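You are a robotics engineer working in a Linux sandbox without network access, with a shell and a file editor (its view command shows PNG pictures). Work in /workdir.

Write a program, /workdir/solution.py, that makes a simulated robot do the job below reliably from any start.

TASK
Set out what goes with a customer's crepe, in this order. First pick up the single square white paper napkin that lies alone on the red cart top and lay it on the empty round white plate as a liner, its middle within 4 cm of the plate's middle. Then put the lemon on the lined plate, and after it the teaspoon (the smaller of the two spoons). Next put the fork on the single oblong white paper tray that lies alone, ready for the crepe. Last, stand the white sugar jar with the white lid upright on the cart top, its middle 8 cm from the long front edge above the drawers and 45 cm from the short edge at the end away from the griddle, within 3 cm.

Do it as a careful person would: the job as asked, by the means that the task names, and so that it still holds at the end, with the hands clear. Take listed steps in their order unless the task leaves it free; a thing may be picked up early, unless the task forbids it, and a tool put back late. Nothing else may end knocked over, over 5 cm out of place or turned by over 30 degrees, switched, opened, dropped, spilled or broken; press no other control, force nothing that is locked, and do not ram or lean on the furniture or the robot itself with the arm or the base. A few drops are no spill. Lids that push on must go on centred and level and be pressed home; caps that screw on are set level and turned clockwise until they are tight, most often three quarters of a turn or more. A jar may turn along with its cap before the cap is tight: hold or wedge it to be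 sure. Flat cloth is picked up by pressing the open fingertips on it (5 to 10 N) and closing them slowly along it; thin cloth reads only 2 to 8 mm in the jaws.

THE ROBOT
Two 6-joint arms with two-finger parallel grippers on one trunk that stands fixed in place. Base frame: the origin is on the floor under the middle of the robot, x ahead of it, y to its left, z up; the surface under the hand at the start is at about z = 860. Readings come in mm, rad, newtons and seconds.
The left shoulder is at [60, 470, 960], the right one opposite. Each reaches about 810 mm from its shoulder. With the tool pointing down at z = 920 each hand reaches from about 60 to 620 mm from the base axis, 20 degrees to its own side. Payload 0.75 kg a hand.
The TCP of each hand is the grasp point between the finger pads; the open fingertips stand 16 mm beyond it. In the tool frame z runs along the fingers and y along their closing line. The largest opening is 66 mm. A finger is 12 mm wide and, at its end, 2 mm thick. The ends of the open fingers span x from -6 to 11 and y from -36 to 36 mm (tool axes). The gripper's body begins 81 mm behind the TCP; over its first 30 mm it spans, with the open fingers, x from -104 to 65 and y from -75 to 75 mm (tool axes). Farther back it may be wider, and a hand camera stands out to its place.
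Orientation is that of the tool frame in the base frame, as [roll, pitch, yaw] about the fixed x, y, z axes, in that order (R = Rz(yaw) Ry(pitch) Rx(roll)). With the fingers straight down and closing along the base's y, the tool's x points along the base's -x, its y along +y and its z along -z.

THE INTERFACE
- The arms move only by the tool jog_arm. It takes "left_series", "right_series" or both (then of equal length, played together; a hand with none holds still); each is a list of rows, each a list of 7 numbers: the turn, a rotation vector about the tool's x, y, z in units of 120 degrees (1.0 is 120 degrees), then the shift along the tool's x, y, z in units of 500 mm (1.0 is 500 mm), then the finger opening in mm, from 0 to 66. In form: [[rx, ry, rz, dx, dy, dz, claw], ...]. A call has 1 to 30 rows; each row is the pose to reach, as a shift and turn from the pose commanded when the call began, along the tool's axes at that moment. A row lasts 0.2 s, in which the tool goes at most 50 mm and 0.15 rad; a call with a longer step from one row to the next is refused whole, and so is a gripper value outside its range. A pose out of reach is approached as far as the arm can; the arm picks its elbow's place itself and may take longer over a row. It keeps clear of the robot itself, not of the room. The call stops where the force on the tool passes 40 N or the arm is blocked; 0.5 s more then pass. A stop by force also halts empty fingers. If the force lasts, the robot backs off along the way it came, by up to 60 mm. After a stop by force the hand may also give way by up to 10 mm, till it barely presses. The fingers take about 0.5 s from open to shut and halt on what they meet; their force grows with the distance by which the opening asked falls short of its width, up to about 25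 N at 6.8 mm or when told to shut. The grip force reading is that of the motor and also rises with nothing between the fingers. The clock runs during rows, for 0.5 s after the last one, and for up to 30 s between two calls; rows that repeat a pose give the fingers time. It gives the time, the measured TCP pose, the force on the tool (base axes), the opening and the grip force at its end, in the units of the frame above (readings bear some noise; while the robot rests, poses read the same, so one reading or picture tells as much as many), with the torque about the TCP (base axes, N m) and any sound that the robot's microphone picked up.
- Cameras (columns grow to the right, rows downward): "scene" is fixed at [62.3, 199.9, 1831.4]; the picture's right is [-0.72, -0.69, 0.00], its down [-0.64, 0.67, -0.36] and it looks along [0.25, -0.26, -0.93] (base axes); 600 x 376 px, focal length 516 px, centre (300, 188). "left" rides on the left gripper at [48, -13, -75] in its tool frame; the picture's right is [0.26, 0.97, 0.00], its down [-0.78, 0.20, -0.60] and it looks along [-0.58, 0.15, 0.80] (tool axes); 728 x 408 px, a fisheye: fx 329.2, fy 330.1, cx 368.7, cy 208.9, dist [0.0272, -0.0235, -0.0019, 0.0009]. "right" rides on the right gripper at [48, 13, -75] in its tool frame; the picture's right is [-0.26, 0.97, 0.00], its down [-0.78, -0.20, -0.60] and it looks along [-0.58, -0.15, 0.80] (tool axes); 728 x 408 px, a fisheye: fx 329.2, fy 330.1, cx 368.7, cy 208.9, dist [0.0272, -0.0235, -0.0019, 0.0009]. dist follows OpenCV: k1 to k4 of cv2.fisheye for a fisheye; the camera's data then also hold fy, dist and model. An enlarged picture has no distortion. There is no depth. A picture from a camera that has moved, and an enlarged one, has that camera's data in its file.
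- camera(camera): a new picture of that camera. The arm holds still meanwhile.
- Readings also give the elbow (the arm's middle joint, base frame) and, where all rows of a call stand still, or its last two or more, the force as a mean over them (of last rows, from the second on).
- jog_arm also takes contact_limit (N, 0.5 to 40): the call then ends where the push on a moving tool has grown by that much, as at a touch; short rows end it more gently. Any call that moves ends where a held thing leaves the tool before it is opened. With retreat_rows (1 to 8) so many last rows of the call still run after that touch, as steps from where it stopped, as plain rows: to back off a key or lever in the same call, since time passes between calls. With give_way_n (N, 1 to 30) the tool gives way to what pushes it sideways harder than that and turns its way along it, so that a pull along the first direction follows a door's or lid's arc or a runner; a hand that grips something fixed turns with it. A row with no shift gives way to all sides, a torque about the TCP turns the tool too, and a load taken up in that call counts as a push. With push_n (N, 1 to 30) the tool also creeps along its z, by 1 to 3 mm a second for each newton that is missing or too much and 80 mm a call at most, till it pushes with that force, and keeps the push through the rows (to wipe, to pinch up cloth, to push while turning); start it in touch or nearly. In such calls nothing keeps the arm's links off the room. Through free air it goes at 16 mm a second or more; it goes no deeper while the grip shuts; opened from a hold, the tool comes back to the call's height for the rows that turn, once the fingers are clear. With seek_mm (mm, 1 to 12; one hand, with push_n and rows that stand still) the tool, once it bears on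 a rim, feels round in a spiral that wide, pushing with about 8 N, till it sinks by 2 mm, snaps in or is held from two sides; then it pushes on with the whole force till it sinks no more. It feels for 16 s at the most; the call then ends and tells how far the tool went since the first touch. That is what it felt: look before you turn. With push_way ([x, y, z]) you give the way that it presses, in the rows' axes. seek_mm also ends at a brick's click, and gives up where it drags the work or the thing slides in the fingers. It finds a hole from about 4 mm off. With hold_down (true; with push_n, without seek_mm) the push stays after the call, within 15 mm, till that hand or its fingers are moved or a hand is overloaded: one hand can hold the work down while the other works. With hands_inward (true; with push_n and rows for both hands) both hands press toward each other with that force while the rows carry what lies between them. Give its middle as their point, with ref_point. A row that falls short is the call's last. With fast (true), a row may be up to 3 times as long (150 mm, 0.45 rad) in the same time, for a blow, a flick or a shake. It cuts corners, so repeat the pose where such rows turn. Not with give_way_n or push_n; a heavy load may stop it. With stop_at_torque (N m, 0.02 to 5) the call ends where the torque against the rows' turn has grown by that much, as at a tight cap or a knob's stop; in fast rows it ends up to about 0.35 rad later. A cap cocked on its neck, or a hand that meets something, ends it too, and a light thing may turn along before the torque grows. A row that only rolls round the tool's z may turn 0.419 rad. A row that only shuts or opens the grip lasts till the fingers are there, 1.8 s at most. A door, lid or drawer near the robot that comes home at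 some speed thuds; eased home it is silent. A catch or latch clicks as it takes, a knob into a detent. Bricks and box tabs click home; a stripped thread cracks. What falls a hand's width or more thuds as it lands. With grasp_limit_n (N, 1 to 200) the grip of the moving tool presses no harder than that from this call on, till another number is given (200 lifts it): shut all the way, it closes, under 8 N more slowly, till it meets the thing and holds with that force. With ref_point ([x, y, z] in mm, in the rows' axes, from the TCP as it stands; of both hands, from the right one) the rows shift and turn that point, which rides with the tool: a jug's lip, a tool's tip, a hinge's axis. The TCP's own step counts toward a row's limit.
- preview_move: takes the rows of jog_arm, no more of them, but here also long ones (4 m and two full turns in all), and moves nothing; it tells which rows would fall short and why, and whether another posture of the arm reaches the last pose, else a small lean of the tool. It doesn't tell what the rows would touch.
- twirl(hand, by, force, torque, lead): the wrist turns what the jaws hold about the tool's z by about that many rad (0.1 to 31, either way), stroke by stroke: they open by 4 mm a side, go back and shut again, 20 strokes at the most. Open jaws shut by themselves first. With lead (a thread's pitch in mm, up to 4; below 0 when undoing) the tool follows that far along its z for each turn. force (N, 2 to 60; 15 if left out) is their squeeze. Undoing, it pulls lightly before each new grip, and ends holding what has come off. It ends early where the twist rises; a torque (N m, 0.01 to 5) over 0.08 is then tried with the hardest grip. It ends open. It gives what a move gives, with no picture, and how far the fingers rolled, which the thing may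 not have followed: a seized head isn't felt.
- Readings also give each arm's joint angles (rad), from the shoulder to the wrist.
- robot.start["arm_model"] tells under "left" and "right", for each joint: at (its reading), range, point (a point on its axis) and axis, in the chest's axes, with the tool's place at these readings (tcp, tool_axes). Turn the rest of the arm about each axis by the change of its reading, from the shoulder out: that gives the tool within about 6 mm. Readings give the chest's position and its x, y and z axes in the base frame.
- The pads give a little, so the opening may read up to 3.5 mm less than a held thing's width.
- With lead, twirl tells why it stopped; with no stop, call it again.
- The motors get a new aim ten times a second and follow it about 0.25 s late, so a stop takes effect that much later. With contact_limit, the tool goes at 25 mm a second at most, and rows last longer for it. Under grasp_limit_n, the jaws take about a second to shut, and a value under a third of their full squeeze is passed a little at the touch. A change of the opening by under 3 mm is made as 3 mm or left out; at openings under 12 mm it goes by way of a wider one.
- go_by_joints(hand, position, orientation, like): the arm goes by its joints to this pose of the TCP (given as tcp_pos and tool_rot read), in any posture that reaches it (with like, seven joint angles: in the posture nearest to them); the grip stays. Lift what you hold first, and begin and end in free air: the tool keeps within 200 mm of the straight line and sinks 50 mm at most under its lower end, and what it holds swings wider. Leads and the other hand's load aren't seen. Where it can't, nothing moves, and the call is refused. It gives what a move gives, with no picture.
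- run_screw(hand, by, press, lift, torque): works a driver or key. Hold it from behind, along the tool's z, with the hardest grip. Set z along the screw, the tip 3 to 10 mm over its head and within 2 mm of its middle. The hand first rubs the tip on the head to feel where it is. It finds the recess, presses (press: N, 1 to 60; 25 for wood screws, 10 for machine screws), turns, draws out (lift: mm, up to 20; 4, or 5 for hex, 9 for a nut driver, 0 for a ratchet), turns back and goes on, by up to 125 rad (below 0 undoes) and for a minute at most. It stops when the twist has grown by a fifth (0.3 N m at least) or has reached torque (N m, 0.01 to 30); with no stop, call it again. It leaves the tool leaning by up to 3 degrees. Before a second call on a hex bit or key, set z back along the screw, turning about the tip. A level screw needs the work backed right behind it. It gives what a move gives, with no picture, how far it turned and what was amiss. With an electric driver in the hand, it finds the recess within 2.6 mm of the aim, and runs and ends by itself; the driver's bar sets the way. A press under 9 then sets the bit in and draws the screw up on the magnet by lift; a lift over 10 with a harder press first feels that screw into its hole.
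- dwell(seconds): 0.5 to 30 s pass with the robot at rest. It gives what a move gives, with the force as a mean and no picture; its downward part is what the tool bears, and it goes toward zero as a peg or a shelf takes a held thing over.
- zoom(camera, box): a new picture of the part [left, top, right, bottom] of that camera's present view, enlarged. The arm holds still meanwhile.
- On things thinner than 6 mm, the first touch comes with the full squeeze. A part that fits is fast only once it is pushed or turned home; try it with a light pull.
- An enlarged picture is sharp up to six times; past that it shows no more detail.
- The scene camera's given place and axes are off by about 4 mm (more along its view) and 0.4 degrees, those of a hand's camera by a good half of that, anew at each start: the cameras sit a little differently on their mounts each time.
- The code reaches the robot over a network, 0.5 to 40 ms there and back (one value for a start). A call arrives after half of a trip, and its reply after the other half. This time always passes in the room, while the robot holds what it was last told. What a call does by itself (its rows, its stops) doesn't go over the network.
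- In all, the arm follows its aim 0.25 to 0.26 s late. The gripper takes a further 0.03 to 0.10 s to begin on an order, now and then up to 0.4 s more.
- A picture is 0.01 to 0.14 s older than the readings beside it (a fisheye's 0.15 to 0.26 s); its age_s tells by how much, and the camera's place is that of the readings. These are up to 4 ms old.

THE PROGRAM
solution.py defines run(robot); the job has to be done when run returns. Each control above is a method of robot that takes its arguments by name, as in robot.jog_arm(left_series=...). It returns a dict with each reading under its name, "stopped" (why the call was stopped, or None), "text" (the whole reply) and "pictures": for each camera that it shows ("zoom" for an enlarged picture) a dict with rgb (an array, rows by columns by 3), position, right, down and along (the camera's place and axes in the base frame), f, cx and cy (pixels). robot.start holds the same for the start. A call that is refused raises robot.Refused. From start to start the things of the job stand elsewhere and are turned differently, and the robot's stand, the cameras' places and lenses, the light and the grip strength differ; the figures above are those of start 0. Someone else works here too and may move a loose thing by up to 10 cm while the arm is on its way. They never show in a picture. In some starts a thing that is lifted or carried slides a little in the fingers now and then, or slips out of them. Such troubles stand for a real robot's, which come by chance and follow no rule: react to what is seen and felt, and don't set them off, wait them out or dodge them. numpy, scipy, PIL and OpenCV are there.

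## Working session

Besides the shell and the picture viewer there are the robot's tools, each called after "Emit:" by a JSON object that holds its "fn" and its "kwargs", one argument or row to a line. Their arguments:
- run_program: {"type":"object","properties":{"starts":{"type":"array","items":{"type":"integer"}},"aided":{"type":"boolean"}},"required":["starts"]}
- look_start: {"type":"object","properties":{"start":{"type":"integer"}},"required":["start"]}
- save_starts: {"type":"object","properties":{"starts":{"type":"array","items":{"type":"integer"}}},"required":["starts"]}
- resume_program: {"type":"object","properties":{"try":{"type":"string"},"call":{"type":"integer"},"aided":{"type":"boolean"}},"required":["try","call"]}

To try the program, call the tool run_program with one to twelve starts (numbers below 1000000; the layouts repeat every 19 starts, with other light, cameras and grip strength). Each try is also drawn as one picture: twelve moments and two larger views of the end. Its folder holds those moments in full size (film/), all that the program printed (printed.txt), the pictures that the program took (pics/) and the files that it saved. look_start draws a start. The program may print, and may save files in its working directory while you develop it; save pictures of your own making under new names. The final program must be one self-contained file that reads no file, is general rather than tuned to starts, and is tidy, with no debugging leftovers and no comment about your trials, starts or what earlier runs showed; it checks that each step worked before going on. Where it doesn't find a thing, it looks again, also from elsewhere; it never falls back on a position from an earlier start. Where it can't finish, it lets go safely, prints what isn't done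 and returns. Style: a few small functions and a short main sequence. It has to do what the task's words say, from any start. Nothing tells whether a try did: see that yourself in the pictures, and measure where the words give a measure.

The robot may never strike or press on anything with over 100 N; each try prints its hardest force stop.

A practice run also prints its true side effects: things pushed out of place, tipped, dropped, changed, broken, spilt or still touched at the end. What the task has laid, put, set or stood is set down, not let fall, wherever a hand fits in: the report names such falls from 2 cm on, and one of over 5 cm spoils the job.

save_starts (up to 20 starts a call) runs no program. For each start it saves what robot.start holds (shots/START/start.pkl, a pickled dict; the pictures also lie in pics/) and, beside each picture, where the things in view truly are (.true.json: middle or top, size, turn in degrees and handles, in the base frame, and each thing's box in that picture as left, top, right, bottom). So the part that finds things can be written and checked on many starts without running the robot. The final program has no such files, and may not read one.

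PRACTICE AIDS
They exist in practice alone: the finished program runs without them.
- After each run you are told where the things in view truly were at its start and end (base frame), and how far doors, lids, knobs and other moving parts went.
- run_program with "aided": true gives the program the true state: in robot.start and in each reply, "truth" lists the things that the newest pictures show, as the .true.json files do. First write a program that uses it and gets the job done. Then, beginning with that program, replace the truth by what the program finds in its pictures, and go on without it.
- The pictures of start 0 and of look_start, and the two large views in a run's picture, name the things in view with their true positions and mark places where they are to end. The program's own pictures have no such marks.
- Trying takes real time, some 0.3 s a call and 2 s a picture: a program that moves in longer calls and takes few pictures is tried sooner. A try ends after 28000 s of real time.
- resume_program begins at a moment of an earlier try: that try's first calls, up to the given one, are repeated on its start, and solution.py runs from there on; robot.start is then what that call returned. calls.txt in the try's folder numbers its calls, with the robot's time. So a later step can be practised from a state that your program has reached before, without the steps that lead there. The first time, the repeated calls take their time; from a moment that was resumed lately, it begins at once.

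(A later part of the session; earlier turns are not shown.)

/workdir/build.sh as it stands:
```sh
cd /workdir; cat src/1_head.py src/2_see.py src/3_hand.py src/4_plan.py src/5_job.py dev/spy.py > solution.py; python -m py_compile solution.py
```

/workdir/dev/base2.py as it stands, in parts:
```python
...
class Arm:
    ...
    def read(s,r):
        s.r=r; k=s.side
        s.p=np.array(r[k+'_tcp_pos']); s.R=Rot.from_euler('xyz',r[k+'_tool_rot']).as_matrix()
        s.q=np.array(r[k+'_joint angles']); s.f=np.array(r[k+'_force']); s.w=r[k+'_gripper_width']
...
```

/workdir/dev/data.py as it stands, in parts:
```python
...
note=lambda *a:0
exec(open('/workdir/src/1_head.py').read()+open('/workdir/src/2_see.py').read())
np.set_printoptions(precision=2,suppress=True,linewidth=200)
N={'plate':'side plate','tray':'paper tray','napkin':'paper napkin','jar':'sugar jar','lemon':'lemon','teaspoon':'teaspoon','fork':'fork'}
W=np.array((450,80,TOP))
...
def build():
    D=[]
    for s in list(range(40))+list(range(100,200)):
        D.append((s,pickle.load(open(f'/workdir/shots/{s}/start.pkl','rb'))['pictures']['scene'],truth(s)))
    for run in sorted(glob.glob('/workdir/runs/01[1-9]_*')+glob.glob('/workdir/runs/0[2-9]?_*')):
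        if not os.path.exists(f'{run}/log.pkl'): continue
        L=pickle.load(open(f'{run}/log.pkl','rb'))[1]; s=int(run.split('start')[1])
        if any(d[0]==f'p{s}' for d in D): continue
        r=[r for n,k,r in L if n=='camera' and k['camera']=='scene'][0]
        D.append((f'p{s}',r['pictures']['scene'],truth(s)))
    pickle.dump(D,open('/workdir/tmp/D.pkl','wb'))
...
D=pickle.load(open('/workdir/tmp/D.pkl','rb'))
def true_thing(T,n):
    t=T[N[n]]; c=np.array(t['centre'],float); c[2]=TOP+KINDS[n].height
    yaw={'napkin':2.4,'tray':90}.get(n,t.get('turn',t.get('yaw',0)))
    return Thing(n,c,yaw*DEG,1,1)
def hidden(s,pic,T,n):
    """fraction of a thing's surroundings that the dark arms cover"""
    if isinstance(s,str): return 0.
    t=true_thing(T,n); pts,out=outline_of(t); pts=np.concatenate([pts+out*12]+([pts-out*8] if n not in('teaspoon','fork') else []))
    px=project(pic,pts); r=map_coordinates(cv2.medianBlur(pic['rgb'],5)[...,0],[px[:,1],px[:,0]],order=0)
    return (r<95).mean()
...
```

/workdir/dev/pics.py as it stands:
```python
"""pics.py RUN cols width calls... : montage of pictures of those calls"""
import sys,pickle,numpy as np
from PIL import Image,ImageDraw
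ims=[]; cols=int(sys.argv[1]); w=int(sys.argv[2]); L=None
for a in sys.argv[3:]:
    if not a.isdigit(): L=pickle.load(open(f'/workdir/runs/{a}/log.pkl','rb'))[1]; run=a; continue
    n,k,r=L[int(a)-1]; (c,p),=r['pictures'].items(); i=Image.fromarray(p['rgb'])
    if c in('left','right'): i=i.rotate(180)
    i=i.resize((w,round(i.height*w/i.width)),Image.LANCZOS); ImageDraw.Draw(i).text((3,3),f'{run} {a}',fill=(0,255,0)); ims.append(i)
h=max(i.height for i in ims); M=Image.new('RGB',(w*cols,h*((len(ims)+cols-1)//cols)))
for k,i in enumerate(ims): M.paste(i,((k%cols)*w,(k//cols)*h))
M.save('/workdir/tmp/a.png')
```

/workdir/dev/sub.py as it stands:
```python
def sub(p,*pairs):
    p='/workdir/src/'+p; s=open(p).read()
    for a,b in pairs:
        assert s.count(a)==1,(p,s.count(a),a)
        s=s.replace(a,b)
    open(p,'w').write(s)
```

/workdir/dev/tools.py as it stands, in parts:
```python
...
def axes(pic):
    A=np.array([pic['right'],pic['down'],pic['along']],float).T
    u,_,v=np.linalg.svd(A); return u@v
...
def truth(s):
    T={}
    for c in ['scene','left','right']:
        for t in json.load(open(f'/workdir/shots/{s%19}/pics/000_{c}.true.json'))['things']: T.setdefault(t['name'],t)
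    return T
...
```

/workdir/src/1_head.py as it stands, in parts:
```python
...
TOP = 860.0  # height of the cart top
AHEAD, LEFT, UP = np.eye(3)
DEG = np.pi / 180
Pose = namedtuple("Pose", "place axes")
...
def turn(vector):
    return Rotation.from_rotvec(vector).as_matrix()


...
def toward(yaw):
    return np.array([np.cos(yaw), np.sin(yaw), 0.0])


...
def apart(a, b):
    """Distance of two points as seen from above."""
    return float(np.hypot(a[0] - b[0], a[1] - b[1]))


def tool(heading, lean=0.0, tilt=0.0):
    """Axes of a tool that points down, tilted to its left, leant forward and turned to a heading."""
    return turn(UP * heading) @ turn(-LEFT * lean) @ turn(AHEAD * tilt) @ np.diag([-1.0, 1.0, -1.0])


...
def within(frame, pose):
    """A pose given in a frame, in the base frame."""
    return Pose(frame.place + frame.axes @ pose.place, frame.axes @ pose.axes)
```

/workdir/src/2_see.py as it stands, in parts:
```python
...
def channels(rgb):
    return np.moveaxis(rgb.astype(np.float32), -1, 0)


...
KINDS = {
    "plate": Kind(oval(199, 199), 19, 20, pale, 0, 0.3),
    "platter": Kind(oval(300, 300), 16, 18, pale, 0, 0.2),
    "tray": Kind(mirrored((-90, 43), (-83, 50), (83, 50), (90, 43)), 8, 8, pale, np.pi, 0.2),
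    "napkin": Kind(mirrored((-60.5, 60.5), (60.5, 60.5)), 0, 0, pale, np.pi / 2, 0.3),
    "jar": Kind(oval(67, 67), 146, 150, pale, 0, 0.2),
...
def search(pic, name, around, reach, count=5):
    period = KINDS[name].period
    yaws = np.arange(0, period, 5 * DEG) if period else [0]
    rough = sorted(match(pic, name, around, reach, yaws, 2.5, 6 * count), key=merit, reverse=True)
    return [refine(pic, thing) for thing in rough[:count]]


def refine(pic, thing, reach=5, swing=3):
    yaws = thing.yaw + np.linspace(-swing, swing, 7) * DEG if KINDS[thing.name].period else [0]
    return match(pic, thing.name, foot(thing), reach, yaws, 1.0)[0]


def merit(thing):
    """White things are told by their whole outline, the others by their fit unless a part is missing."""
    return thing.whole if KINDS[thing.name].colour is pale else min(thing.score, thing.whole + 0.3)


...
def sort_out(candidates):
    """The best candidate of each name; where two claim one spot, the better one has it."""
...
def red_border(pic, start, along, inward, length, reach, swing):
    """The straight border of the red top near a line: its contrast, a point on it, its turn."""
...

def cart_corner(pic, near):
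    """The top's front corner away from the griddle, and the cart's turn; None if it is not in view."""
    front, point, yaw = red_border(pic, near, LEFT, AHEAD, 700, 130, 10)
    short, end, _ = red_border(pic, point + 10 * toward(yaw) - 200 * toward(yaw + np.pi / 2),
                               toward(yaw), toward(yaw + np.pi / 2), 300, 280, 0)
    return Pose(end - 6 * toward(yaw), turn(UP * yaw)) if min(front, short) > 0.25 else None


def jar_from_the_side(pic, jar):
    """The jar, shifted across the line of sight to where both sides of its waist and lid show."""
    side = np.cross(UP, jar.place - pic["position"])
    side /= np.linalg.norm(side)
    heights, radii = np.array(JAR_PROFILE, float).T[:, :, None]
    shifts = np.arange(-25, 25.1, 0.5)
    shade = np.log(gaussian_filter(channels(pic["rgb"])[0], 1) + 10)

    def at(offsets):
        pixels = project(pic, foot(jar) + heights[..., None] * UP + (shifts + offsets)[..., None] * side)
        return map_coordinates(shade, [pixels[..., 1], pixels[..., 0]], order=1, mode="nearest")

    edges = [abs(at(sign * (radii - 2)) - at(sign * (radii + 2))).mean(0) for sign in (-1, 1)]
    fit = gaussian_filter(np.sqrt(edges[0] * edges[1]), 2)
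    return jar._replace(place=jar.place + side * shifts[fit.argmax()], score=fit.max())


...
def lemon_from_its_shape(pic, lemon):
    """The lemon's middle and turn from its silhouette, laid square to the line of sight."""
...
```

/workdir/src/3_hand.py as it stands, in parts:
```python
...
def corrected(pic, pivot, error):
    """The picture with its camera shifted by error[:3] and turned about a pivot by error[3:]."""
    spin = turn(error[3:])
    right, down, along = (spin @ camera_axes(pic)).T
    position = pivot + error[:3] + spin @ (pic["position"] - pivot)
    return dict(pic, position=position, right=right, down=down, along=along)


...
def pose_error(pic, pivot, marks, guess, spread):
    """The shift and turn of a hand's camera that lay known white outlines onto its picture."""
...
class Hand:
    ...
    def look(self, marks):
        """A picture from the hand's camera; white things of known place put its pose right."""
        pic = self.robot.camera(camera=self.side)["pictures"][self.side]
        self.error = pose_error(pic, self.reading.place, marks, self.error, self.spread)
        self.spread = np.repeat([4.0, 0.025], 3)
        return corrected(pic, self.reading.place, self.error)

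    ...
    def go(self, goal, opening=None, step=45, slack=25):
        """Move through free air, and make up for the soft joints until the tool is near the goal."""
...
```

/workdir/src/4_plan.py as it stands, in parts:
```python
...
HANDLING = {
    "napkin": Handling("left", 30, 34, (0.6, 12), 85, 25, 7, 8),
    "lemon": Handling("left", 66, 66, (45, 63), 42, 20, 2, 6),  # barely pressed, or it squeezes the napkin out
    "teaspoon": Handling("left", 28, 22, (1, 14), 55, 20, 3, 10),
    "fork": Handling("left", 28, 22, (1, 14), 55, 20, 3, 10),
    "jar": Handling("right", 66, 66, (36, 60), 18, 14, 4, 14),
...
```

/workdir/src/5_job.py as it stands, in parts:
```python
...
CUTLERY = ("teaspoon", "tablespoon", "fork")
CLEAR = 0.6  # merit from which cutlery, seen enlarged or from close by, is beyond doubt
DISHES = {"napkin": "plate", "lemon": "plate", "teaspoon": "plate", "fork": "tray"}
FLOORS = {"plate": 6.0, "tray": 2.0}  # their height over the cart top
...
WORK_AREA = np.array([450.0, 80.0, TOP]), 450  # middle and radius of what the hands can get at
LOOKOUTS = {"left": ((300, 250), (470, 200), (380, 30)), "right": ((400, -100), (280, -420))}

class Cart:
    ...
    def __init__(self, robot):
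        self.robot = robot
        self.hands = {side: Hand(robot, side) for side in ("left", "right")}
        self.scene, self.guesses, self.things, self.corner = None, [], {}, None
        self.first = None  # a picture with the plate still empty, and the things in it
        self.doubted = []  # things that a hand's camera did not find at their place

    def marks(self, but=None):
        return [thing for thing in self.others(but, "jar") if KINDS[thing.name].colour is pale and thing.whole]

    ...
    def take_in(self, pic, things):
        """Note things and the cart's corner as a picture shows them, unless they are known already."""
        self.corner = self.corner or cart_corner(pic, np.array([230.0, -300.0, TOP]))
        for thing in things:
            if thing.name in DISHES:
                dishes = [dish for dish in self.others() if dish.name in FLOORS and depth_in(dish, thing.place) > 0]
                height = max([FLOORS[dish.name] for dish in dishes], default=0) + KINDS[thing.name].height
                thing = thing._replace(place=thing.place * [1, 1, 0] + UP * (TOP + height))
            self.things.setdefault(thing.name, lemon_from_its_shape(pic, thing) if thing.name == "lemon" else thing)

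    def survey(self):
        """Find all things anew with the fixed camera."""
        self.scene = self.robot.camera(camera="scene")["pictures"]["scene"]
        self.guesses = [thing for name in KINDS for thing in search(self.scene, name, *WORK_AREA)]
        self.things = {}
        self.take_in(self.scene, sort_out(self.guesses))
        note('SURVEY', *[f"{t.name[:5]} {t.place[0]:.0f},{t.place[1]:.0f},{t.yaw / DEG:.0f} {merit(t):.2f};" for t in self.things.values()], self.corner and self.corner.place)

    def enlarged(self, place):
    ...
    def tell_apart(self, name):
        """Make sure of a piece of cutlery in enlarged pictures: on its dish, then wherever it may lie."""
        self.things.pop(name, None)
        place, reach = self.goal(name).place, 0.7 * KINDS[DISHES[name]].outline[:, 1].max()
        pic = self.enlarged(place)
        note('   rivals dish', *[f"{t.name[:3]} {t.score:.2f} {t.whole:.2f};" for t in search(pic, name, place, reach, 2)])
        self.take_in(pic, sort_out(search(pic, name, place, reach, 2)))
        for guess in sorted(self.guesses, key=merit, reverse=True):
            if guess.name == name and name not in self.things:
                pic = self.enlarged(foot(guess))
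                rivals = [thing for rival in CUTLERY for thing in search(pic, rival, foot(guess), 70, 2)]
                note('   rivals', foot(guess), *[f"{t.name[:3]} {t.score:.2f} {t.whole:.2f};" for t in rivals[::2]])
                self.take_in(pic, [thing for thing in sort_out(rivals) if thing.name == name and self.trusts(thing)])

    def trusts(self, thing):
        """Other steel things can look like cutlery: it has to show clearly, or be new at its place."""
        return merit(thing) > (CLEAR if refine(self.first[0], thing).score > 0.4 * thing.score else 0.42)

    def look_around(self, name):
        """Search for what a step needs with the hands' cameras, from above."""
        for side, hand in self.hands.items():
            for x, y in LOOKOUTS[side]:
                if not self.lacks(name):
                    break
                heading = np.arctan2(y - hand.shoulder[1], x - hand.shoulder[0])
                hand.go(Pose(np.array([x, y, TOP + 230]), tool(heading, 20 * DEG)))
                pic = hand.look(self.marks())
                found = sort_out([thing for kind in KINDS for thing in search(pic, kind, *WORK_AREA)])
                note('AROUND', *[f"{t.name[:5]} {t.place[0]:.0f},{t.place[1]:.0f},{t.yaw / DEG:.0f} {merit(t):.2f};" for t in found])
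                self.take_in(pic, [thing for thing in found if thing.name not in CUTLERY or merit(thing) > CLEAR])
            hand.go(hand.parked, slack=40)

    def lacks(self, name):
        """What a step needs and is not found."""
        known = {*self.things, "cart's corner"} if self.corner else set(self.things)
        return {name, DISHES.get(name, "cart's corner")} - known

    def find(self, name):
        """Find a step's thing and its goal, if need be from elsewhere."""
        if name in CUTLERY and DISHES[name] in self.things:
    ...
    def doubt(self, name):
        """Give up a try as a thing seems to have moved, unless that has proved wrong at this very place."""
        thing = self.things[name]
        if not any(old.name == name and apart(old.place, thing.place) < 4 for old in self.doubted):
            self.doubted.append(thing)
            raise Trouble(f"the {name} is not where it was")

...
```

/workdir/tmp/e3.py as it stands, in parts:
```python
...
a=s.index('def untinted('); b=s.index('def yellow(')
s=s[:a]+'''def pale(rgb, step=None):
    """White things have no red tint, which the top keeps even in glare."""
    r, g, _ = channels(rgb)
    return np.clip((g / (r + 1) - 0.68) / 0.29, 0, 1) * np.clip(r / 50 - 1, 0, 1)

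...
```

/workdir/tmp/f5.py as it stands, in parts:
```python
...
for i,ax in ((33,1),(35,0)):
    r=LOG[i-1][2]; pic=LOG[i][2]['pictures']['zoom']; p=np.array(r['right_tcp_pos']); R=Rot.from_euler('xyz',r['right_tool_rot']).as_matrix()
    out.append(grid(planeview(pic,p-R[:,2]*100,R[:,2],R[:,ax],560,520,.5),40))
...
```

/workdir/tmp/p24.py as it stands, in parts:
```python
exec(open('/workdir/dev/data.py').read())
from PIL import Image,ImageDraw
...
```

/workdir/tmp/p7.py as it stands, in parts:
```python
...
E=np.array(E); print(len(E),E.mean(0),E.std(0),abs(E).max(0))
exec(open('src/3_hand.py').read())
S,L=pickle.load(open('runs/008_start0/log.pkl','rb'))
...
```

```bash
cd /workdir && grep -h SURVEY runs/020_*/trace.txt | cut -c1-220; grep -E "LOOK" runs/020_start166/trace.txt | tr '\n' ';'; python dev/pics.py 3 520 020_start166 $(grep -E "^[0-9]+ camera.*(right|left)" runs/020_start166/trace.txt | cut -d' ' -f1)
```

```text
SURVEY plate 484,320,0 0.85; tray 270,108,91 0.96; napki 291,340,2 0.85; jar 452,-45,0 0.53; lemon 442,57,4 0.85; teasp 675,115,182 0.78; table 696,16,3 0.76; fork 372,108,270 0.67; None
SURVEY plate 478,264,0 0.99; tray 268,51,91 1.00; napki 286,282,2 1.00; jar 450,-98,0 0.52; lemon 449,82,44 0.85; teasp 584,46,164 0.84; table 694,-36,3 0.51; fork 369,52,270 0.83; None
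SURVEY plate 485,304,0 0.92; tray 275,94,91 0.89; napki 295,324,2 0.94; jar 455,-56,0 0.52; lemon 446,41,96 0.86; teasp 544,64,245 0.75; table 190,-196,268 0.42; fork 374,94,270 0.67; None
SURVEY plate 482,262,0 0.90; tray 271,50,91 0.87; napki 291,281,2 0.93; jar 451,-100,0 0.51; lemon 441,35,65 0.87; teasp 555,78,116 0.84; table 694,-40,2 0.81; fork 371,50,270 0.85; None
SURVEY plate 475,305,0 0.91; tray 264,96,91 0.84; napki 285,326,1 0.92; jar 442,-52,0 0.57; lemon 432,137,65 0.84; teasp 568,88,13 0.83; table 682,5,2 0.77; fork 364,98,269 0.79; None
SURVEY plate 475,260,0 0.78; platt 615,-249,0 0.75; tray 265,50,91 0.75; napki 284,280,2 0.78; jar 445,-99,0 0.58; lemon 445,47,91 0.85; teasp 546,34,279 0.80; table 686,-39,2 0.77; fork 364,50,270 0.79; None
SURVEY plate 530,318,0 0.84; tray 321,106,91 0.79; napki 340,336,2 0.82; jar 501,-44,0 0.71; lemon 486,68,172 0.78; teasp 586,144,17 0.75; table 741,18,4 0.74; fork 816,272,269 0.47; None
LOOK left 170 330 200 -45 0 strain 0.00;LOOK left 200 150 200 -60 0 strain 0.00;LOOK left 380 200 230 -40 0 strain 0.00;LOOK right 170 -100 200 60 0 strain 0.00;LOOK right 150 -300 230 15 0 strain 0.00;LOOK right 190 -330 200 15 0 strain 0.00;LOOK right 190 -330 200 30 0 strain 0.00;LOOK right 200 -400 200 10 0 strain 0.00;LOOK right 250 -330 220 15 -10 strain 0.00;LOOK right 350 -250 230 30 0 strain 0.00;
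```

View /workdir/tmp/a.png

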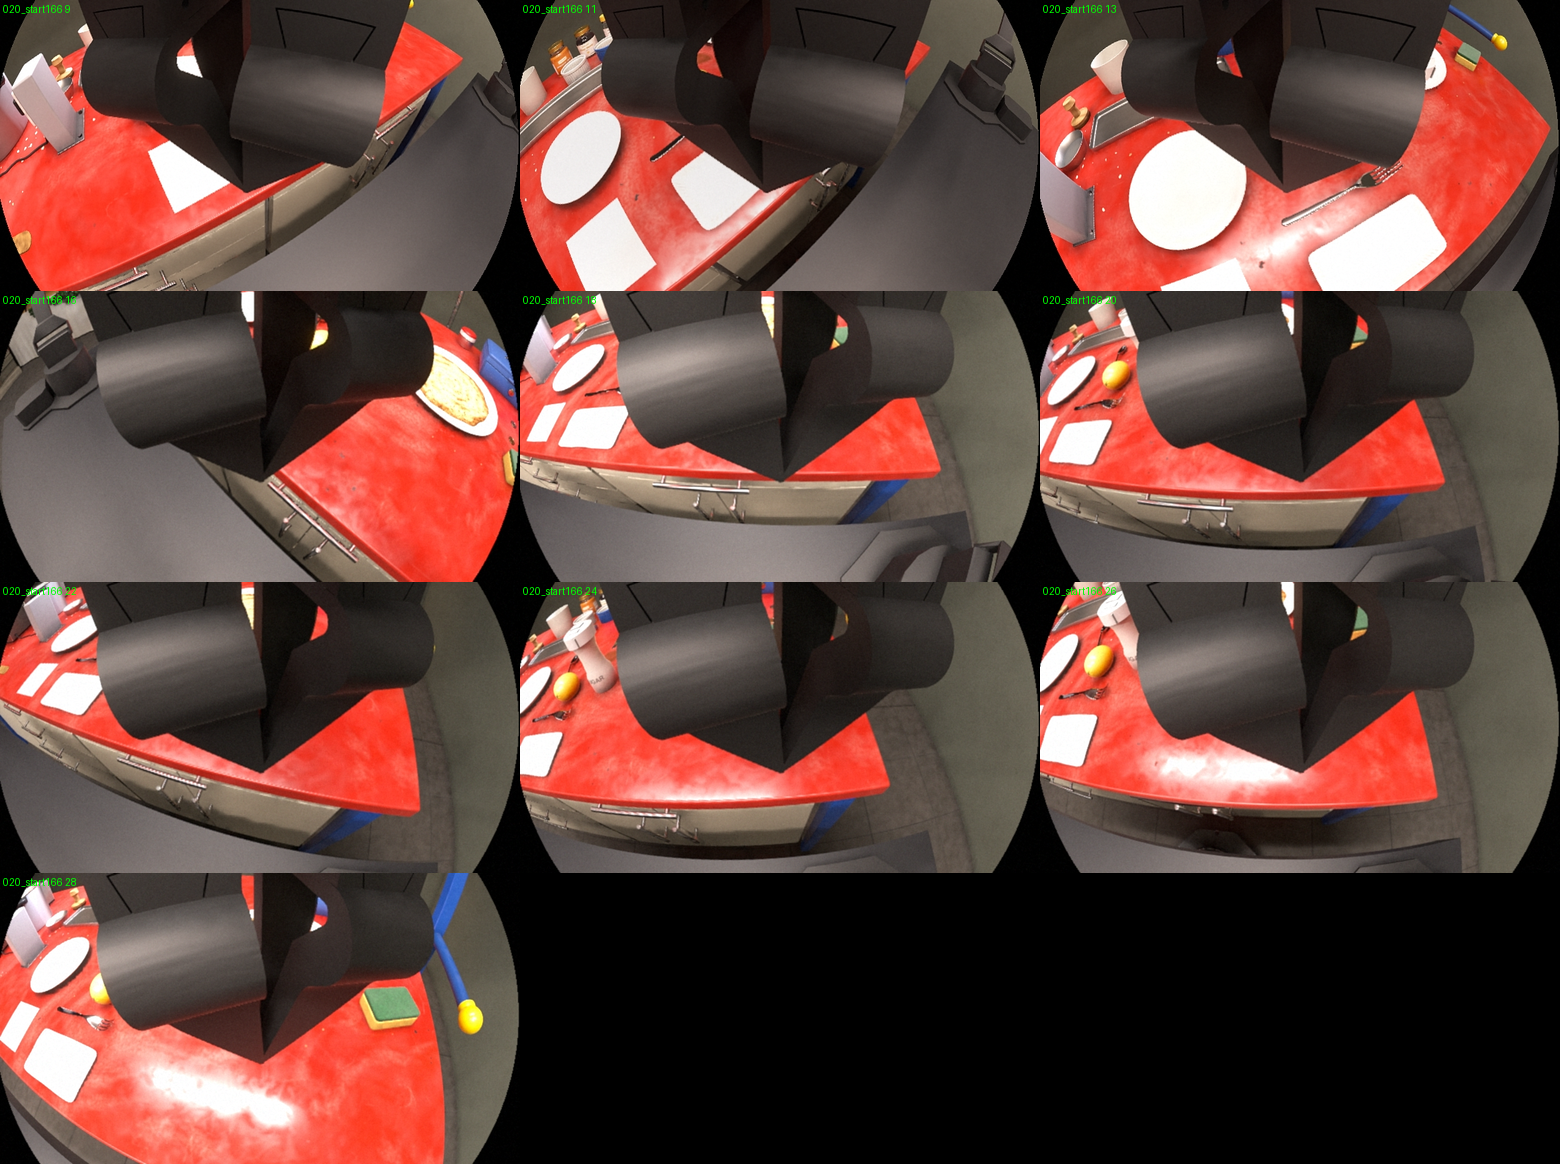

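```bash
cd /workdir && cat > tmp/p25.py <<'EOF'
exec(open('/workdir/dev/data.py').read()); exec(open('src/3_hand.py').read())
for run in sorted(glob.glob('runs/020_*')):
    s=int(run.split('start')[1]); T=truth(s); L=pickle.load(open(f'{run}/log.pkl','rb'))[1]
    R=[(k['camera'],r) for n,k,r in L if n=='camera']; sc=R[0][1]['pictures']['scene']
    things=sort_out([t for n in ('plate','platter','tray','napkin') for t in search(sc,n,W,450)])
    bias=[t for t in things if t.name=='tray'][0].place[1]-T['paper tray']['centre'][1]
    things=[t for t in things if t.name!='napkin']
    front,point,yaw=red_border(sc,np.array([230.,-300,TOP]),LEFT,AHEAD,700,130,10)
    y0=T['side plate']['centre'][1]-860; out=[]
    for c,r in R[4:]:
        pic=r['pictures'][c]; piv=np.array(r['right_tcp_pos'])
        e=pose_error(pic,piv,things,np.zeros(6),np.repeat([10.,.06],3)); pc=corrected(pic,piv,e)
        sh,end,_=red_border(pc,point+10*toward(yaw)-200*toward(yaw+np.pi/2),toward(yaw),toward(yaw+np.pi/2),300,280,0)
        out.append('%4.0f %.2f'%(end[1]-y0-bias,sh))
    print(s,'%5.1f'%bias,' | '.join(out),e[:3],e[3:]/DEG)
EOF
python tmp/p25.py
```

```text
Traceback (most recent call last):
  File "/workdir/tmp/p25.py", line 11, in <module>
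    pic=r['pictures'][c]; piv=np.array(r['right_tcp_pos'])
                                       ~^^^^^^^^^^^^^^^^^
KeyError: 'right_tcp_pos'
```

```bash
cd /workdir && sed -i "s/R=\[(k\['camera'\],r) for n,k,r in L if n=='camera'\]/R=[(k['camera'],dict(L[i-1][2],pictures=r['pictures'])) for i,(n,k,r) in enumerate(L) if n=='camera']/" tmp/p25.py && python tmp/p25.py
```

```text
103   7.5  130 0.39 |   -8 0.67 |   -4 0.55 |   -8 0.76 |   -2 0.42 |   -6 0.61 |   -8 0.84 [ 3.48  3.79 -0.35] [-3.4  -0.75  3.02]
115   1.0  157 0.31 |   -3 0.63 |   -5 0.60 |   -5 0.85 |   -5 0.57 |   -5 0.65 |   -9 0.85 [-2.49  9.04  2.39] [ 2.02 -0.91  1.63]
118  -6.5  116 0.35 |   -2 0.69 |    2 0.53 |    2 0.71 |    4 0.39 |    2 0.56 |   -2 0.83 [ 7.18 -8.41  0.62] [-3.77  0.7   4.11]
125   0.0  154 0.33 |   -2 0.59 |   -2 0.60 |    0 0.85 |   -2 0.58 |   -2 0.67 |   -4 0.84 [-0.45 -2.37  2.72] [-0.24  1.69 -0.2 ]
139  -3.5   94 0.32 |   -2 0.72 |   -0 0.62 |   -0 0.84 |    4 0.50 |   -0 0.66 |   -0 0.84 [-5.19 -7.72  1.29] [-1.92 -0.6   0.87]
159   0.0  122 0.27 |   -2 0.61 |   -4 0.59 |   -2 0.85 |    0 0.55 |   -4 0.67 |   -2 0.83 [-6.62 -3.47  3.58] [-1.05  1.77 -2.98]
166   6.0   84 0.26 |   -4 0.42 |   -8 0.44 |   -8 0.66 |   -8 0.32 |   -6 0.49 |   -8 0.82 [0.7  9.78 0.89] [0.52 0.7  1.05]
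```

```bash
cd /workdir && rm tmp/D.pkl && cat > tmp/p26.py <<'EOF'
exec(open('/workdir/dev/data.py').read())
def one(i):
    s,p,T=D[i]; G=[t for n in ('teaspoon','tablespoon','fork') for t in search(p,n,W,450)]; out=[]
    for n in ('teaspoon','fork'):
        if hidden(s,p,T,n)>0.04: continue
        S=sorted(G,key=lambda t:(t.name!=n,-merit(t))); d=[apart(t.place,T[n]['centre']) for t in S]
        out.append((s,n,min([k for k in range(len(S)) if d[k]<50]+[99]),sum(x<50 for x in d)))
    return out
cv2.setNumThreads(1)
with Pool(2) as P: R=sum(P.map(one,range(len(D))),[])
print([r for r in R if r[2]>1 or r[3]<2],len(R))
EOF
time OMP_NUM_THREADS=1 python tmp/p26.py
```

```text
[(1, 'teaspoon', 0, 1), (2, 'teaspoon', 0, 1), (4, 'teaspoon', 0, 1), (5, 'teaspoon', 0, 1), (7, 'teaspoon', 0, 1), (8, 'teaspoon', 0, 1), (9, 'teaspoon', 0, 1), (10, 'teaspoon', 0, 1), (11, 'teaspoon', 0, 1), (12, 'teaspoon', 0, 1), (16, 'teaspoon', 0, 1), (17, 'teaspoon', 0, 1), (18, 'teaspoon', 0, 1), (19, 'teaspoon', 1, 1), (20, 'teaspoon', 0, 1), (22, 'teaspoon', 0, 1), (23, 'teaspoon', 0, 1), (24, 'teaspoon', 0, 1), (25, 'teaspoon', 0, 1), (27, 'teaspoon', 0, 1), (28, 'teaspoon', 0, 1), (29, 'teaspoon', 0, 1), (32, 'teaspoon', 0, 1), (35, 'teaspoon', 0, 1), (36, 'teaspoon', 0, 1), (37, 'teaspoon', 0, 1), (37, 'fork', 8, 1), (103, 'teaspoon', 0, 1), (104, 'teaspoon', 0, 1), (105, 'teaspoon', 0, 1), (106, 'teaspoon', 0, 1), (108, 'teaspoon', 3, 1), (110, 'fork', 99, 0), (112, 'teaspoon', 0, 1), (113, 'teaspoon', 0, 1), (114, 'teaspoon', 0, 1), (115, 'teaspoon', 0, 1), (116, 'teaspoon', 0, 1), (117, 'fork', 0, 1), (119, 'teaspoon', 0, 1), (120, 'teaspoon', 0, 1), (121, 'teaspoon', 0, 1), (122, 'teaspoon', 0, 1), (123, 'teaspoon', 0, 1), (124, 'teaspoon', 0, 1), (127, 'teaspoon', 0, 1), (128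, 'teaspoon', 0, 1), (129, 'teaspoon', 0, 1), (130, 'teaspoon', 0, 1), (131, 'teaspoon', 0, 1), (135, 'teaspoon', 0, 1), (136, 'teaspoon', 0, 1), (137, 'teaspoon', 0, 1), (138, 'teaspoon', 0, 1), (139, 'teaspoon', 0, 1), (141, 'teaspoon', 0, 1), (142, 'teaspoon', 0, 1), (143, 'teaspoon', 0, 1), (143, 'fork', 2, 2), (145, 'teaspoon', 0, 1), (146, 'teaspoon', 0, 1), (147, 'teaspoon', 0, 1), (148, 'teaspoon', 0, 1), (149, 'teaspoon', 0, 1), (151, 'teaspoon', 0, 1), (152, 'teaspoon', 0, 1), (154, 'teaspoon', 0, 1), (155, 'teaspoon', 0, 1), (156, 'teaspoon', 0, 1), (157, 'teaspoon', 0, 1), (159, 'teaspoon', 0, 1), (160, 'teaspoon', 0, 1), (161, 'teaspoon', 0, 1), (162, 'teaspoon', 0, 1), (163, 'teaspoon', 0, 1), (164, 'teaspoon', 0, 1), (165, 'teaspoon', 0, 1), (166, 'teaspoon', 0, 1), (168, 'teaspoon', 0, 1), (169, 'teaspoon', 0, 1), (170, 'teaspoon', 0, 1), (171, 'teaspoon', 0, 1), (174, 'teaspoon', 0, 1), (177, 'teaspoon', 0, 1), (178, 'teaspoon', 0, 1), (179, 'teaspoon', 0, 1), (180, 'teaspoon', 0, 1), (181, 'teaspoon', 0, 1), (182, 'teaspoon', 0, 1), (183, 'teaspoon', 0, 1), (184, 'teaspoon', 0, 1), (186, 'teaspoon', 0, 1), (187, 'teaspoon', 0, 1), (190, 'teaspoon', 0, 1), (193, 'teaspoon', 0, 1), (196, 'teaspoon', 0, 1), (199, 'teaspoon', 0, 1), ('p10', 'teaspoon', 0, 1), ('p4', 'teaspoon', 0, 1), ('p8', 'teaspoon', 0, 1), ('p9', 'teaspoon', 0, 1), ('p16', 'teaspoon', 0, 1), ('p2', 'teaspoon', 0, 1), ('p3', 'teaspoon', 0, 1), ('p6', 'teaspoon', 0, 1), ('p7', 'teaspoon', 0, 1), ('p11', 'teaspoon', 0, 1), ('p12', 'teaspoon', 0, 1), ('p18', 'teaspoon', 0, 1), ('p22', 'teaspoon', 0, 1), ('p26', 'teaspoon', 0, 1), ('p30', 'fork', 1, 1), ('p159', 'teaspoon', 0, 1), ('p166', 'fork', 2, 3)] 288
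real	5m12.687s
user	9m29.408s
sys	0m44.032s
```

```bash
cd /workdir && cat > tmp/p27.py <<'EOF'
exec(open('/workdir/dev/data.py').read()); exec(open('src/3_hand.py').read())
def one(run):
    s=int(run.split('start')[1]); T=truth(s); L=pickle.load(open(f'{run}/log.pkl','rb'))[1]
    R=[(k['camera'],dict(L[i-1][2],pictures=r['pictures'])) for i,(n,k,r) in enumerate(L) if n=='camera']; sc=R[0][1]['pictures']['scene']
    things=sort_out([t for n in ('plate','platter','tray','napkin') for t in search(sc,n,W,450)]); O=[]
    for j in (2,3,10):
        c,r=R[j]; pic=r['pictures'][c]; piv=np.array(r[c+'_tcp_pos'])
        e=pose_error(pic,piv,things,np.zeros(6),np.repeat([10.,.06],3)); pc=corrected(pic,piv,e)
        F=sort_out([t for n in KINDS for t in search(pc,n,W,450)])
        O.append(f'{s} {j} '+' '.join('%s%s %.2f d%.0f;'%('' if apart(t.place,T[N[t.name]]['centre'])<25 else '!!',t.name[:3],merit(t),apart(t.place,T[N[t.name]]['centre'])) for t in F if t.name in N))
    return '\n'.join(O)
cv2.setNumThreads(1)
with Pool(2) as P: print('\n'.join(P.map(one,sorted(glob.glob('runs/020_*')))))
EOF
time OMP_NUM_THREADS=1 python tmp/p27.py
```

```text
103 2 pla 1.00 d10; !!tea 0.55 d392;
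103 3 pla 0.98 d11; !!tra 0.23 d563; !!tea 0.38 d164; for 0.66 d9;
103 10 pla 0.83 d10; tra 0.93 d8; !!tea 0.66 d245; !!for 0.42 d346;
115 2 pla 0.32 d5; !!jar 0.22 d400; !!tea 0.51 d235; !!for 0.45 d378;
115 3 pla 0.47 d4; !!jar 0.39 d438; !!tea 0.49 d315; for 0.67 d5;
115 10 pla 0.96 d4; tra 1.00 d2; nap 0.86 d4; !!jar 0.62 d201; !!tea 0.58 d215;
118 2 pla 0.90 d8; !!tea 0.54 d419;
118 3 pla 0.88 d8; !!tea 0.41 d151; for 0.72 d7;
118 10 pla 0.89 d9; tra 0.97 d9; !!tea 0.47 d302; !!for 0.45 d535;
125 2 pla 0.60 d2; !!tea 0.51 d209; !!for 0.47 d364;
125 3 jar 0.38 d5; !!tea 0.48 d347; for 0.56 d4;
125 10 pla 0.96 d2; tra 0.98 d1; nap 0.80 d1; !!jar 0.67 d197; lem 0.54 d9; !!tea 0.52 d361; !!for 0.43 d301;
139 2 pla 1.00 d7; !!jar 0.22 d376; !!tea 0.52 d195; !!for 0.51 d518;
139 3 pla 0.87 d7; !!tra 0.22 d550; jar 0.21 d6; lem 0.68 d6; !!tea 0.44 d96; for 0.68 d8;
139 10 pla 0.78 d7; tra 0.99 d8; !!jar 0.35 d181; !!tea 0.55 d253; !!for 0.41 d180;
159 2 nap 0.34 d6; !!jar 0.21 d403; !!tea 0.52 d213; !!for 0.47 d405;
159 3 pla 0.33 d5; !!jar 0.36 d437; !!tea 0.46 d95; for 0.59 d6;
159 10 pla 0.99 d5; tra 0.99 d5; nap 0.95 d6; !!jar 0.64 d200; !!tea 0.49 d365; !!for 0.44 d497;
166 2 pla 0.91 d8; !!tea 0.54 d478;
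166 3 pla 0.49 d8; !!jar 0.39 d415; !!tea 0.45 d316; for 0.63 d7;
166 10 pla 0.95 d6; tra 1.00 d7; nap 1.00 d5; !!jar 0.61 d204; !!tea 0.58 d166;
real	1m29.692s
user	2m33.415s
sys	0m2.234s
```

```bash
cd /workdir && cat > tmp/wf.py <<'EOF'
def without_fingers(pic):
    """The picture with its large dark parts painted over in the colour of the top."""
    r, g, _ = channels(pic["rgb"])
    top = np.median(pic["rgb"][r > 1.5 * g + 20], axis=0).astype(np.uint8)
    dark = cv2.morphologyEx(np.uint8(r < 0.75 * top[0]), cv2.MORPH_OPEN, np.ones((21, 21)))
    return dict(pic, rgb=np.where(cv2.dilate(dark, np.ones((17, 17)))[..., None], top, pic["rgb"]))
EOF
sed -e "s/pc=corrected(pic,piv,e)/pc=without_fingers(corrected(pic,piv,e)); cv2.imwrite(f'tmp\/wf_{s}_{j}.png',pc['rgb'][::-1,::-1,::-1])/" -e "1a exec(open('tmp/wf.py').read())" tmp/p27.py > tmp/p28.py; time OMP_NUM_THREADS=1 python tmp/p28.py; python -c "
import cv2,numpy as np
cv2.imwrite('tmp/a.png',np.vstack([np.hstack([cv2.resize(cv2.imread(f'tmp/wf_{s}_{j}.png'),(480,270)) for j in (2,3,10)]) for s in (103,115)]))"
```

```text
103 2 pla 1.00 d10; !!tea 0.43 d279;
103 3 pla 0.98 d11; !!tea 0.40 d319; for 0.66 d9;
103 10 pla 0.83 d10; tra 0.93 d8; !!tea 0.38 d192;
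115 2 !!jar 0.22 d400; !!tea 0.42 d248; !!for 0.41 d379;
115 3 for 0.67 d5;
115 10 pla 0.96 d4; tra 1.00 d2; nap 0.86 d4; !!jar 0.62 d201; !!tea 0.58 d215;
118 2 pla 0.90 d8; !!tea 0.50 d223; !!for 0.43 d339;
118 3 pla 0.88 d8; !!jar 0.21 d486; !!tea 0.45 d365; for 0.72 d7;
118 10 pla 0.89 d9; tra 0.97 d9; lem 0.59 d8; !!tea 0.35 d167;
125 2 pla 0.37 d2; !!tea 0.50 d224; !!for 0.47 d375;
125 3 !!jar 0.35 d256; for 0.56 d4;
125 10 pla 0.96 d2; tra 0.98 d1; nap 0.80 d1; !!jar 0.67 d197; !!tea 0.41 d411;
139 2 pla 0.68 d7; !!jar 0.22 d376; !!tea 0.45 d218;
139 3 pla 0.87 d7; !!tea 0.34 d251; for 0.68 d8;
139 10 pla 0.78 d7; tra 0.99 d8; !!jar 0.35 d181; !!tea 0.41 d253; !!for 0.41 d180;
159 2 nap 0.34 d6; !!jar 0.21 d403; !!tea 0.52 d266; !!for 0.43 d484;
159 3 !!tea 0.36 d246; for 0.58 d6;
159 10 pla 0.99 d5; tra 0.99 d5; nap 0.95 d6; !!jar 0.64 d200; lem 0.53 d6; !!tea 0.43 d387;
166 2 pla 0.81 d8; !!tea 0.44 d271; !!for 0.41 d365;
166 3 pla 0.33 d8; !!tea 0.64 d166;
166 10 pla 0.95 d6; tra 1.00 d7; nap 1.00 d5; !!jar 0.61 d204; !!tea 0.46 d167;
real	1m39.480s
user	2m47.399s
sys	0m2.282s
```

View /workdir/tmp/a.png

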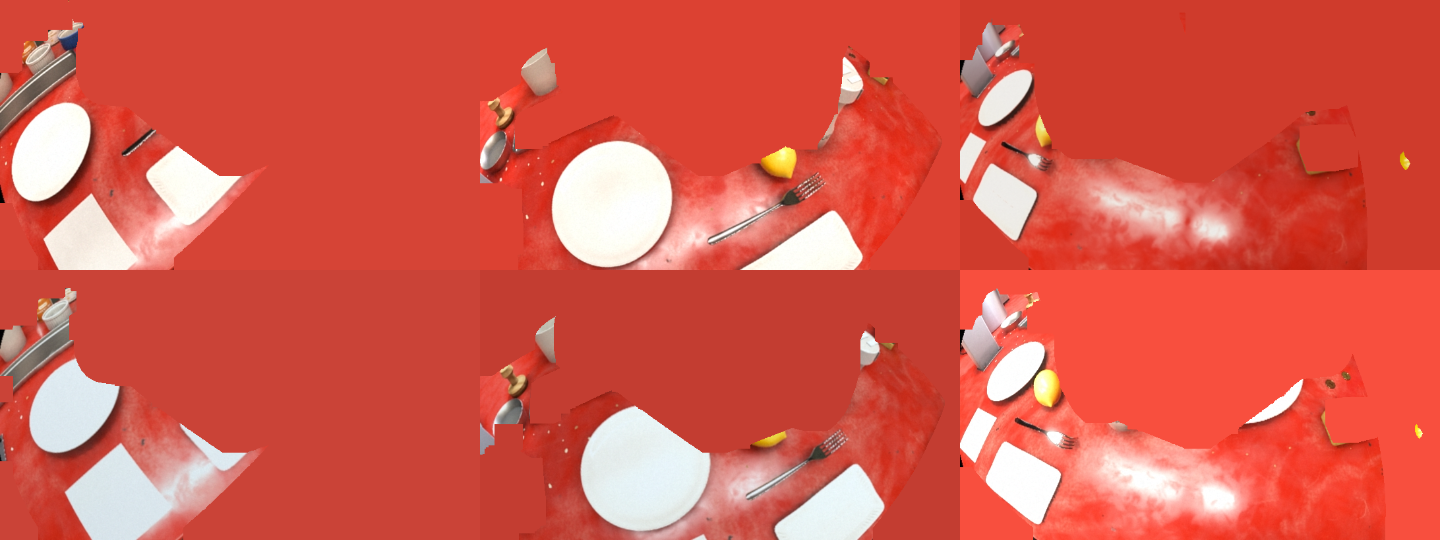

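```bash
cd /workdir && cat > tmp/e4.py <<'EOF'
import sys; sys.path.insert(0,'/workdir/dev')
from sub import sub
s=open('/workdir/src/2_see.py').read()
a=s.index('def cart_corner('); b=s.index('def jar_from_the_side(')
s=s[:a]+'''def front_edge(pic):
    """A point on the top's long edge next to the robot, with the cart's turn; None if it does not show."""
    contrast, point, yaw = red_border(pic, np.array([230.0, -300.0, TOP]), LEFT, AHEAD, 700, 130, 10)
    return Pose(point + 4 * toward(yaw), turn(UP * yaw)) if contrast > 0.2 else None


def cart_corner(pic, front):
    """Where the short edge away from the griddle meets the front edge; None if it does not show."""
    inward, along, _ = front.axes.T
    contrast, point, _ = red_border(pic, front.place + 6 * inward - 200 * along, inward, along, 300, 280, 0)
    note('   short edge %.2f' % contrast, point)
    return Pose(point - 6 * inward, front.axes) if contrast > 0.45 else None


'''+s[b:]
open('/workdir/src/2_see.py','w').write(s)
s=open('/workdir/src/5_job.py').read()
a=s.index('    def look_around('); b=s.index('    def lacks(')
s=s[:a]+'''    def look_around(self, name):
        """Search for what a step needs with the hands' cameras, past the shut and the open fingers."""
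        for hand in sorted(self.hands.values(), key=lambda hand: hand.side != HANDLING[name].side):
            for opening, (x, y, heading) in product((0, 66), LOOKOUTS[hand.side]):
                if not (lacking := self.lacks(name)):
                    break
                hand.go(Pose(np.array([x, y, TOP + 230]), tool(heading * DEG)), opening, slack=15)
                pic = hand.look(self.marks())
                if CORNER in lacking:
                    self.find_corner(pic)
                found = sort_out(thing for kind in KINDS for thing in search(pic, kind, *WORK_AREA) if self.backs_up(thing))
                note('AROUND', *[f"{t.name[:5]} {t.place[0]:.0f},{t.place[1]:.0f},{t.yaw / DEG:.0f} {merit(t):.2f};" for t in found])
                self.take_in(pic, [thing for thing in found if thing.name in lacking])
            hand.go(hand.parked, 66, slack=40)

    def backs_up(self, thing):
        """A hand's camera is believed where the fixed one has a like guess, or where it leaves no doubt."""
        return merit(thing) > 0.75 or any(guess.name == thing.name and apart(guess.place, thing.place) < 25
                                          for guess in self.guesses)

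'''+s[b:]
open('/workdir/src/5_job.py','w').write(s)
sub('5_job.py',
('''CLEAR = 0.6  # merit from which cutlery, seen enlarged or from close by, is beyond doubt
''',''),
('''        return merit(thing) > (CLEAR if refine(self.first[0], thing).score > 0.4 * thing.score else 0.42)''',
'''        new = refine(self.first[0], thing).score < 0.4 * thing.score
        return merit(thing) > (0.42 if new else 0.6)'''),
('''LOOKOUTS = {"left": ((300, 250), (470, 200), (380, 30)), "right": ((400, -100), (280, -420))}''',
'''LOOKOUTS = {"left": ((380, 200, -40), (480, 150, -20), (220, 200, -40)),  # x, y, heading in degrees
            "right": ((350, -250, 30), (200, -330, 30))}
CORNER = "cart's corner"'''),
('''self.scene, self.guesses, self.things, self.corner = None, [], {}, None''','''self.scene, self.guesses, self.things = None, [], {}
        self.front = self.corner = None'''),
('''        """Note things and the cart's corner as a picture shows them, unless they are known already."""
        self.corner = self.corner or cart_corner(pic, np.array([230.0, -300.0, TOP]))
''','''        """Note things as a picture shows them, each at the height of what it lies on."""
'''),
('''            self.things.setdefault(thing.name, lemon_from_its_shape(pic, thing) if thing.name == "lemon" else thing)
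''','''            self.things[thing.name] = lemon_from_its_shape(pic, thing) if thing.name == "lemon" else thing

    def find_corner(self, pic):
        self.front = self.front or front_edge(pic)
        self.corner = self.corner or self.front and cart_corner(pic, self.front)
'''),
('''        self.take_in(self.scene, sort_out(self.guesses))
''','''        self.take_in(self.scene, sort_out(self.guesses))
        self.find_corner(self.scene)
'''),
('''        for guess in sorted(self.guesses, key=merit, reverse=True):
            if guess.name == name and name not in self.things:''','''        for guess in sorted(self.guesses, key=lambda guess: (guess.name != name, -merit(guess))):
            if guess.name in CUTLERY and name not in self.things:'''),
('''        known = {*self.things, "cart's corner"} if self.corner else set(self.things)
        return {name, DISHES.get(name, "cart's corner")} - known''','''        return {name, DISHES.get(name, CORNER)} - {*self.things, self.corner and CORNER}'''))
EOF
python tmp/e4.py && sh build.sh && cat > tmp/p29.py <<'EOF'
exec(open('/workdir/dev/data.py').read())
src=open('/workdir/src/2_see.py').read()
E=[];miss=[]
for s,p,T in D:
    c=np.array(T['side plate']['centre'])*[1,1,0]+[-280,-860,860]; f=front_edge(p); k=f and cart_corner(p,f)
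    if not k: miss.append((s,bool(f))); continue
    g=within(k,Pose(np.array([80.,450,0]),np.eye(3))).place
    t=refine(p,true_thing(T,'jar'),22); E.append([*(g-c-[80,450,0]-(t.place-T['sugar jar']['centre'])*0.9)[:2],s if not isinstance(s,str) else -int(s[1:])])
E=np.array(E); print(miss,'mean',E[:,:2].mean(0),'sd',E[:,:2].std(0),E[np.argsort(-np.hypot(*E[:,:2].T))[:6]].round().tolist())
EOF
python tmp/p29.py
```

```text
[(3, True), (21, True), (23, True), (30, True), (103, True), (115, True), (118, True), (125, True), (139, True), (150, True), (158, True), (159, True), (166, True), (171, True), (177, True), (191, True), ('p3', True), ('p30', True), ('p103', True), ('p115', True), ('p118', True), ('p125', True), ('p139', True), ('p159', True), ('p166', True)] mean [-0.42  1.14] sd [2.35 3.49] [[-14.0, -13.0, 34.0], [-11.0, -4.0, 0.0], [3.0, 9.0, 136.0], [3.0, 9.0, 167.0], [-0.0, 9.0, 190.0], [3.0, 8.0, 172.0]]
```

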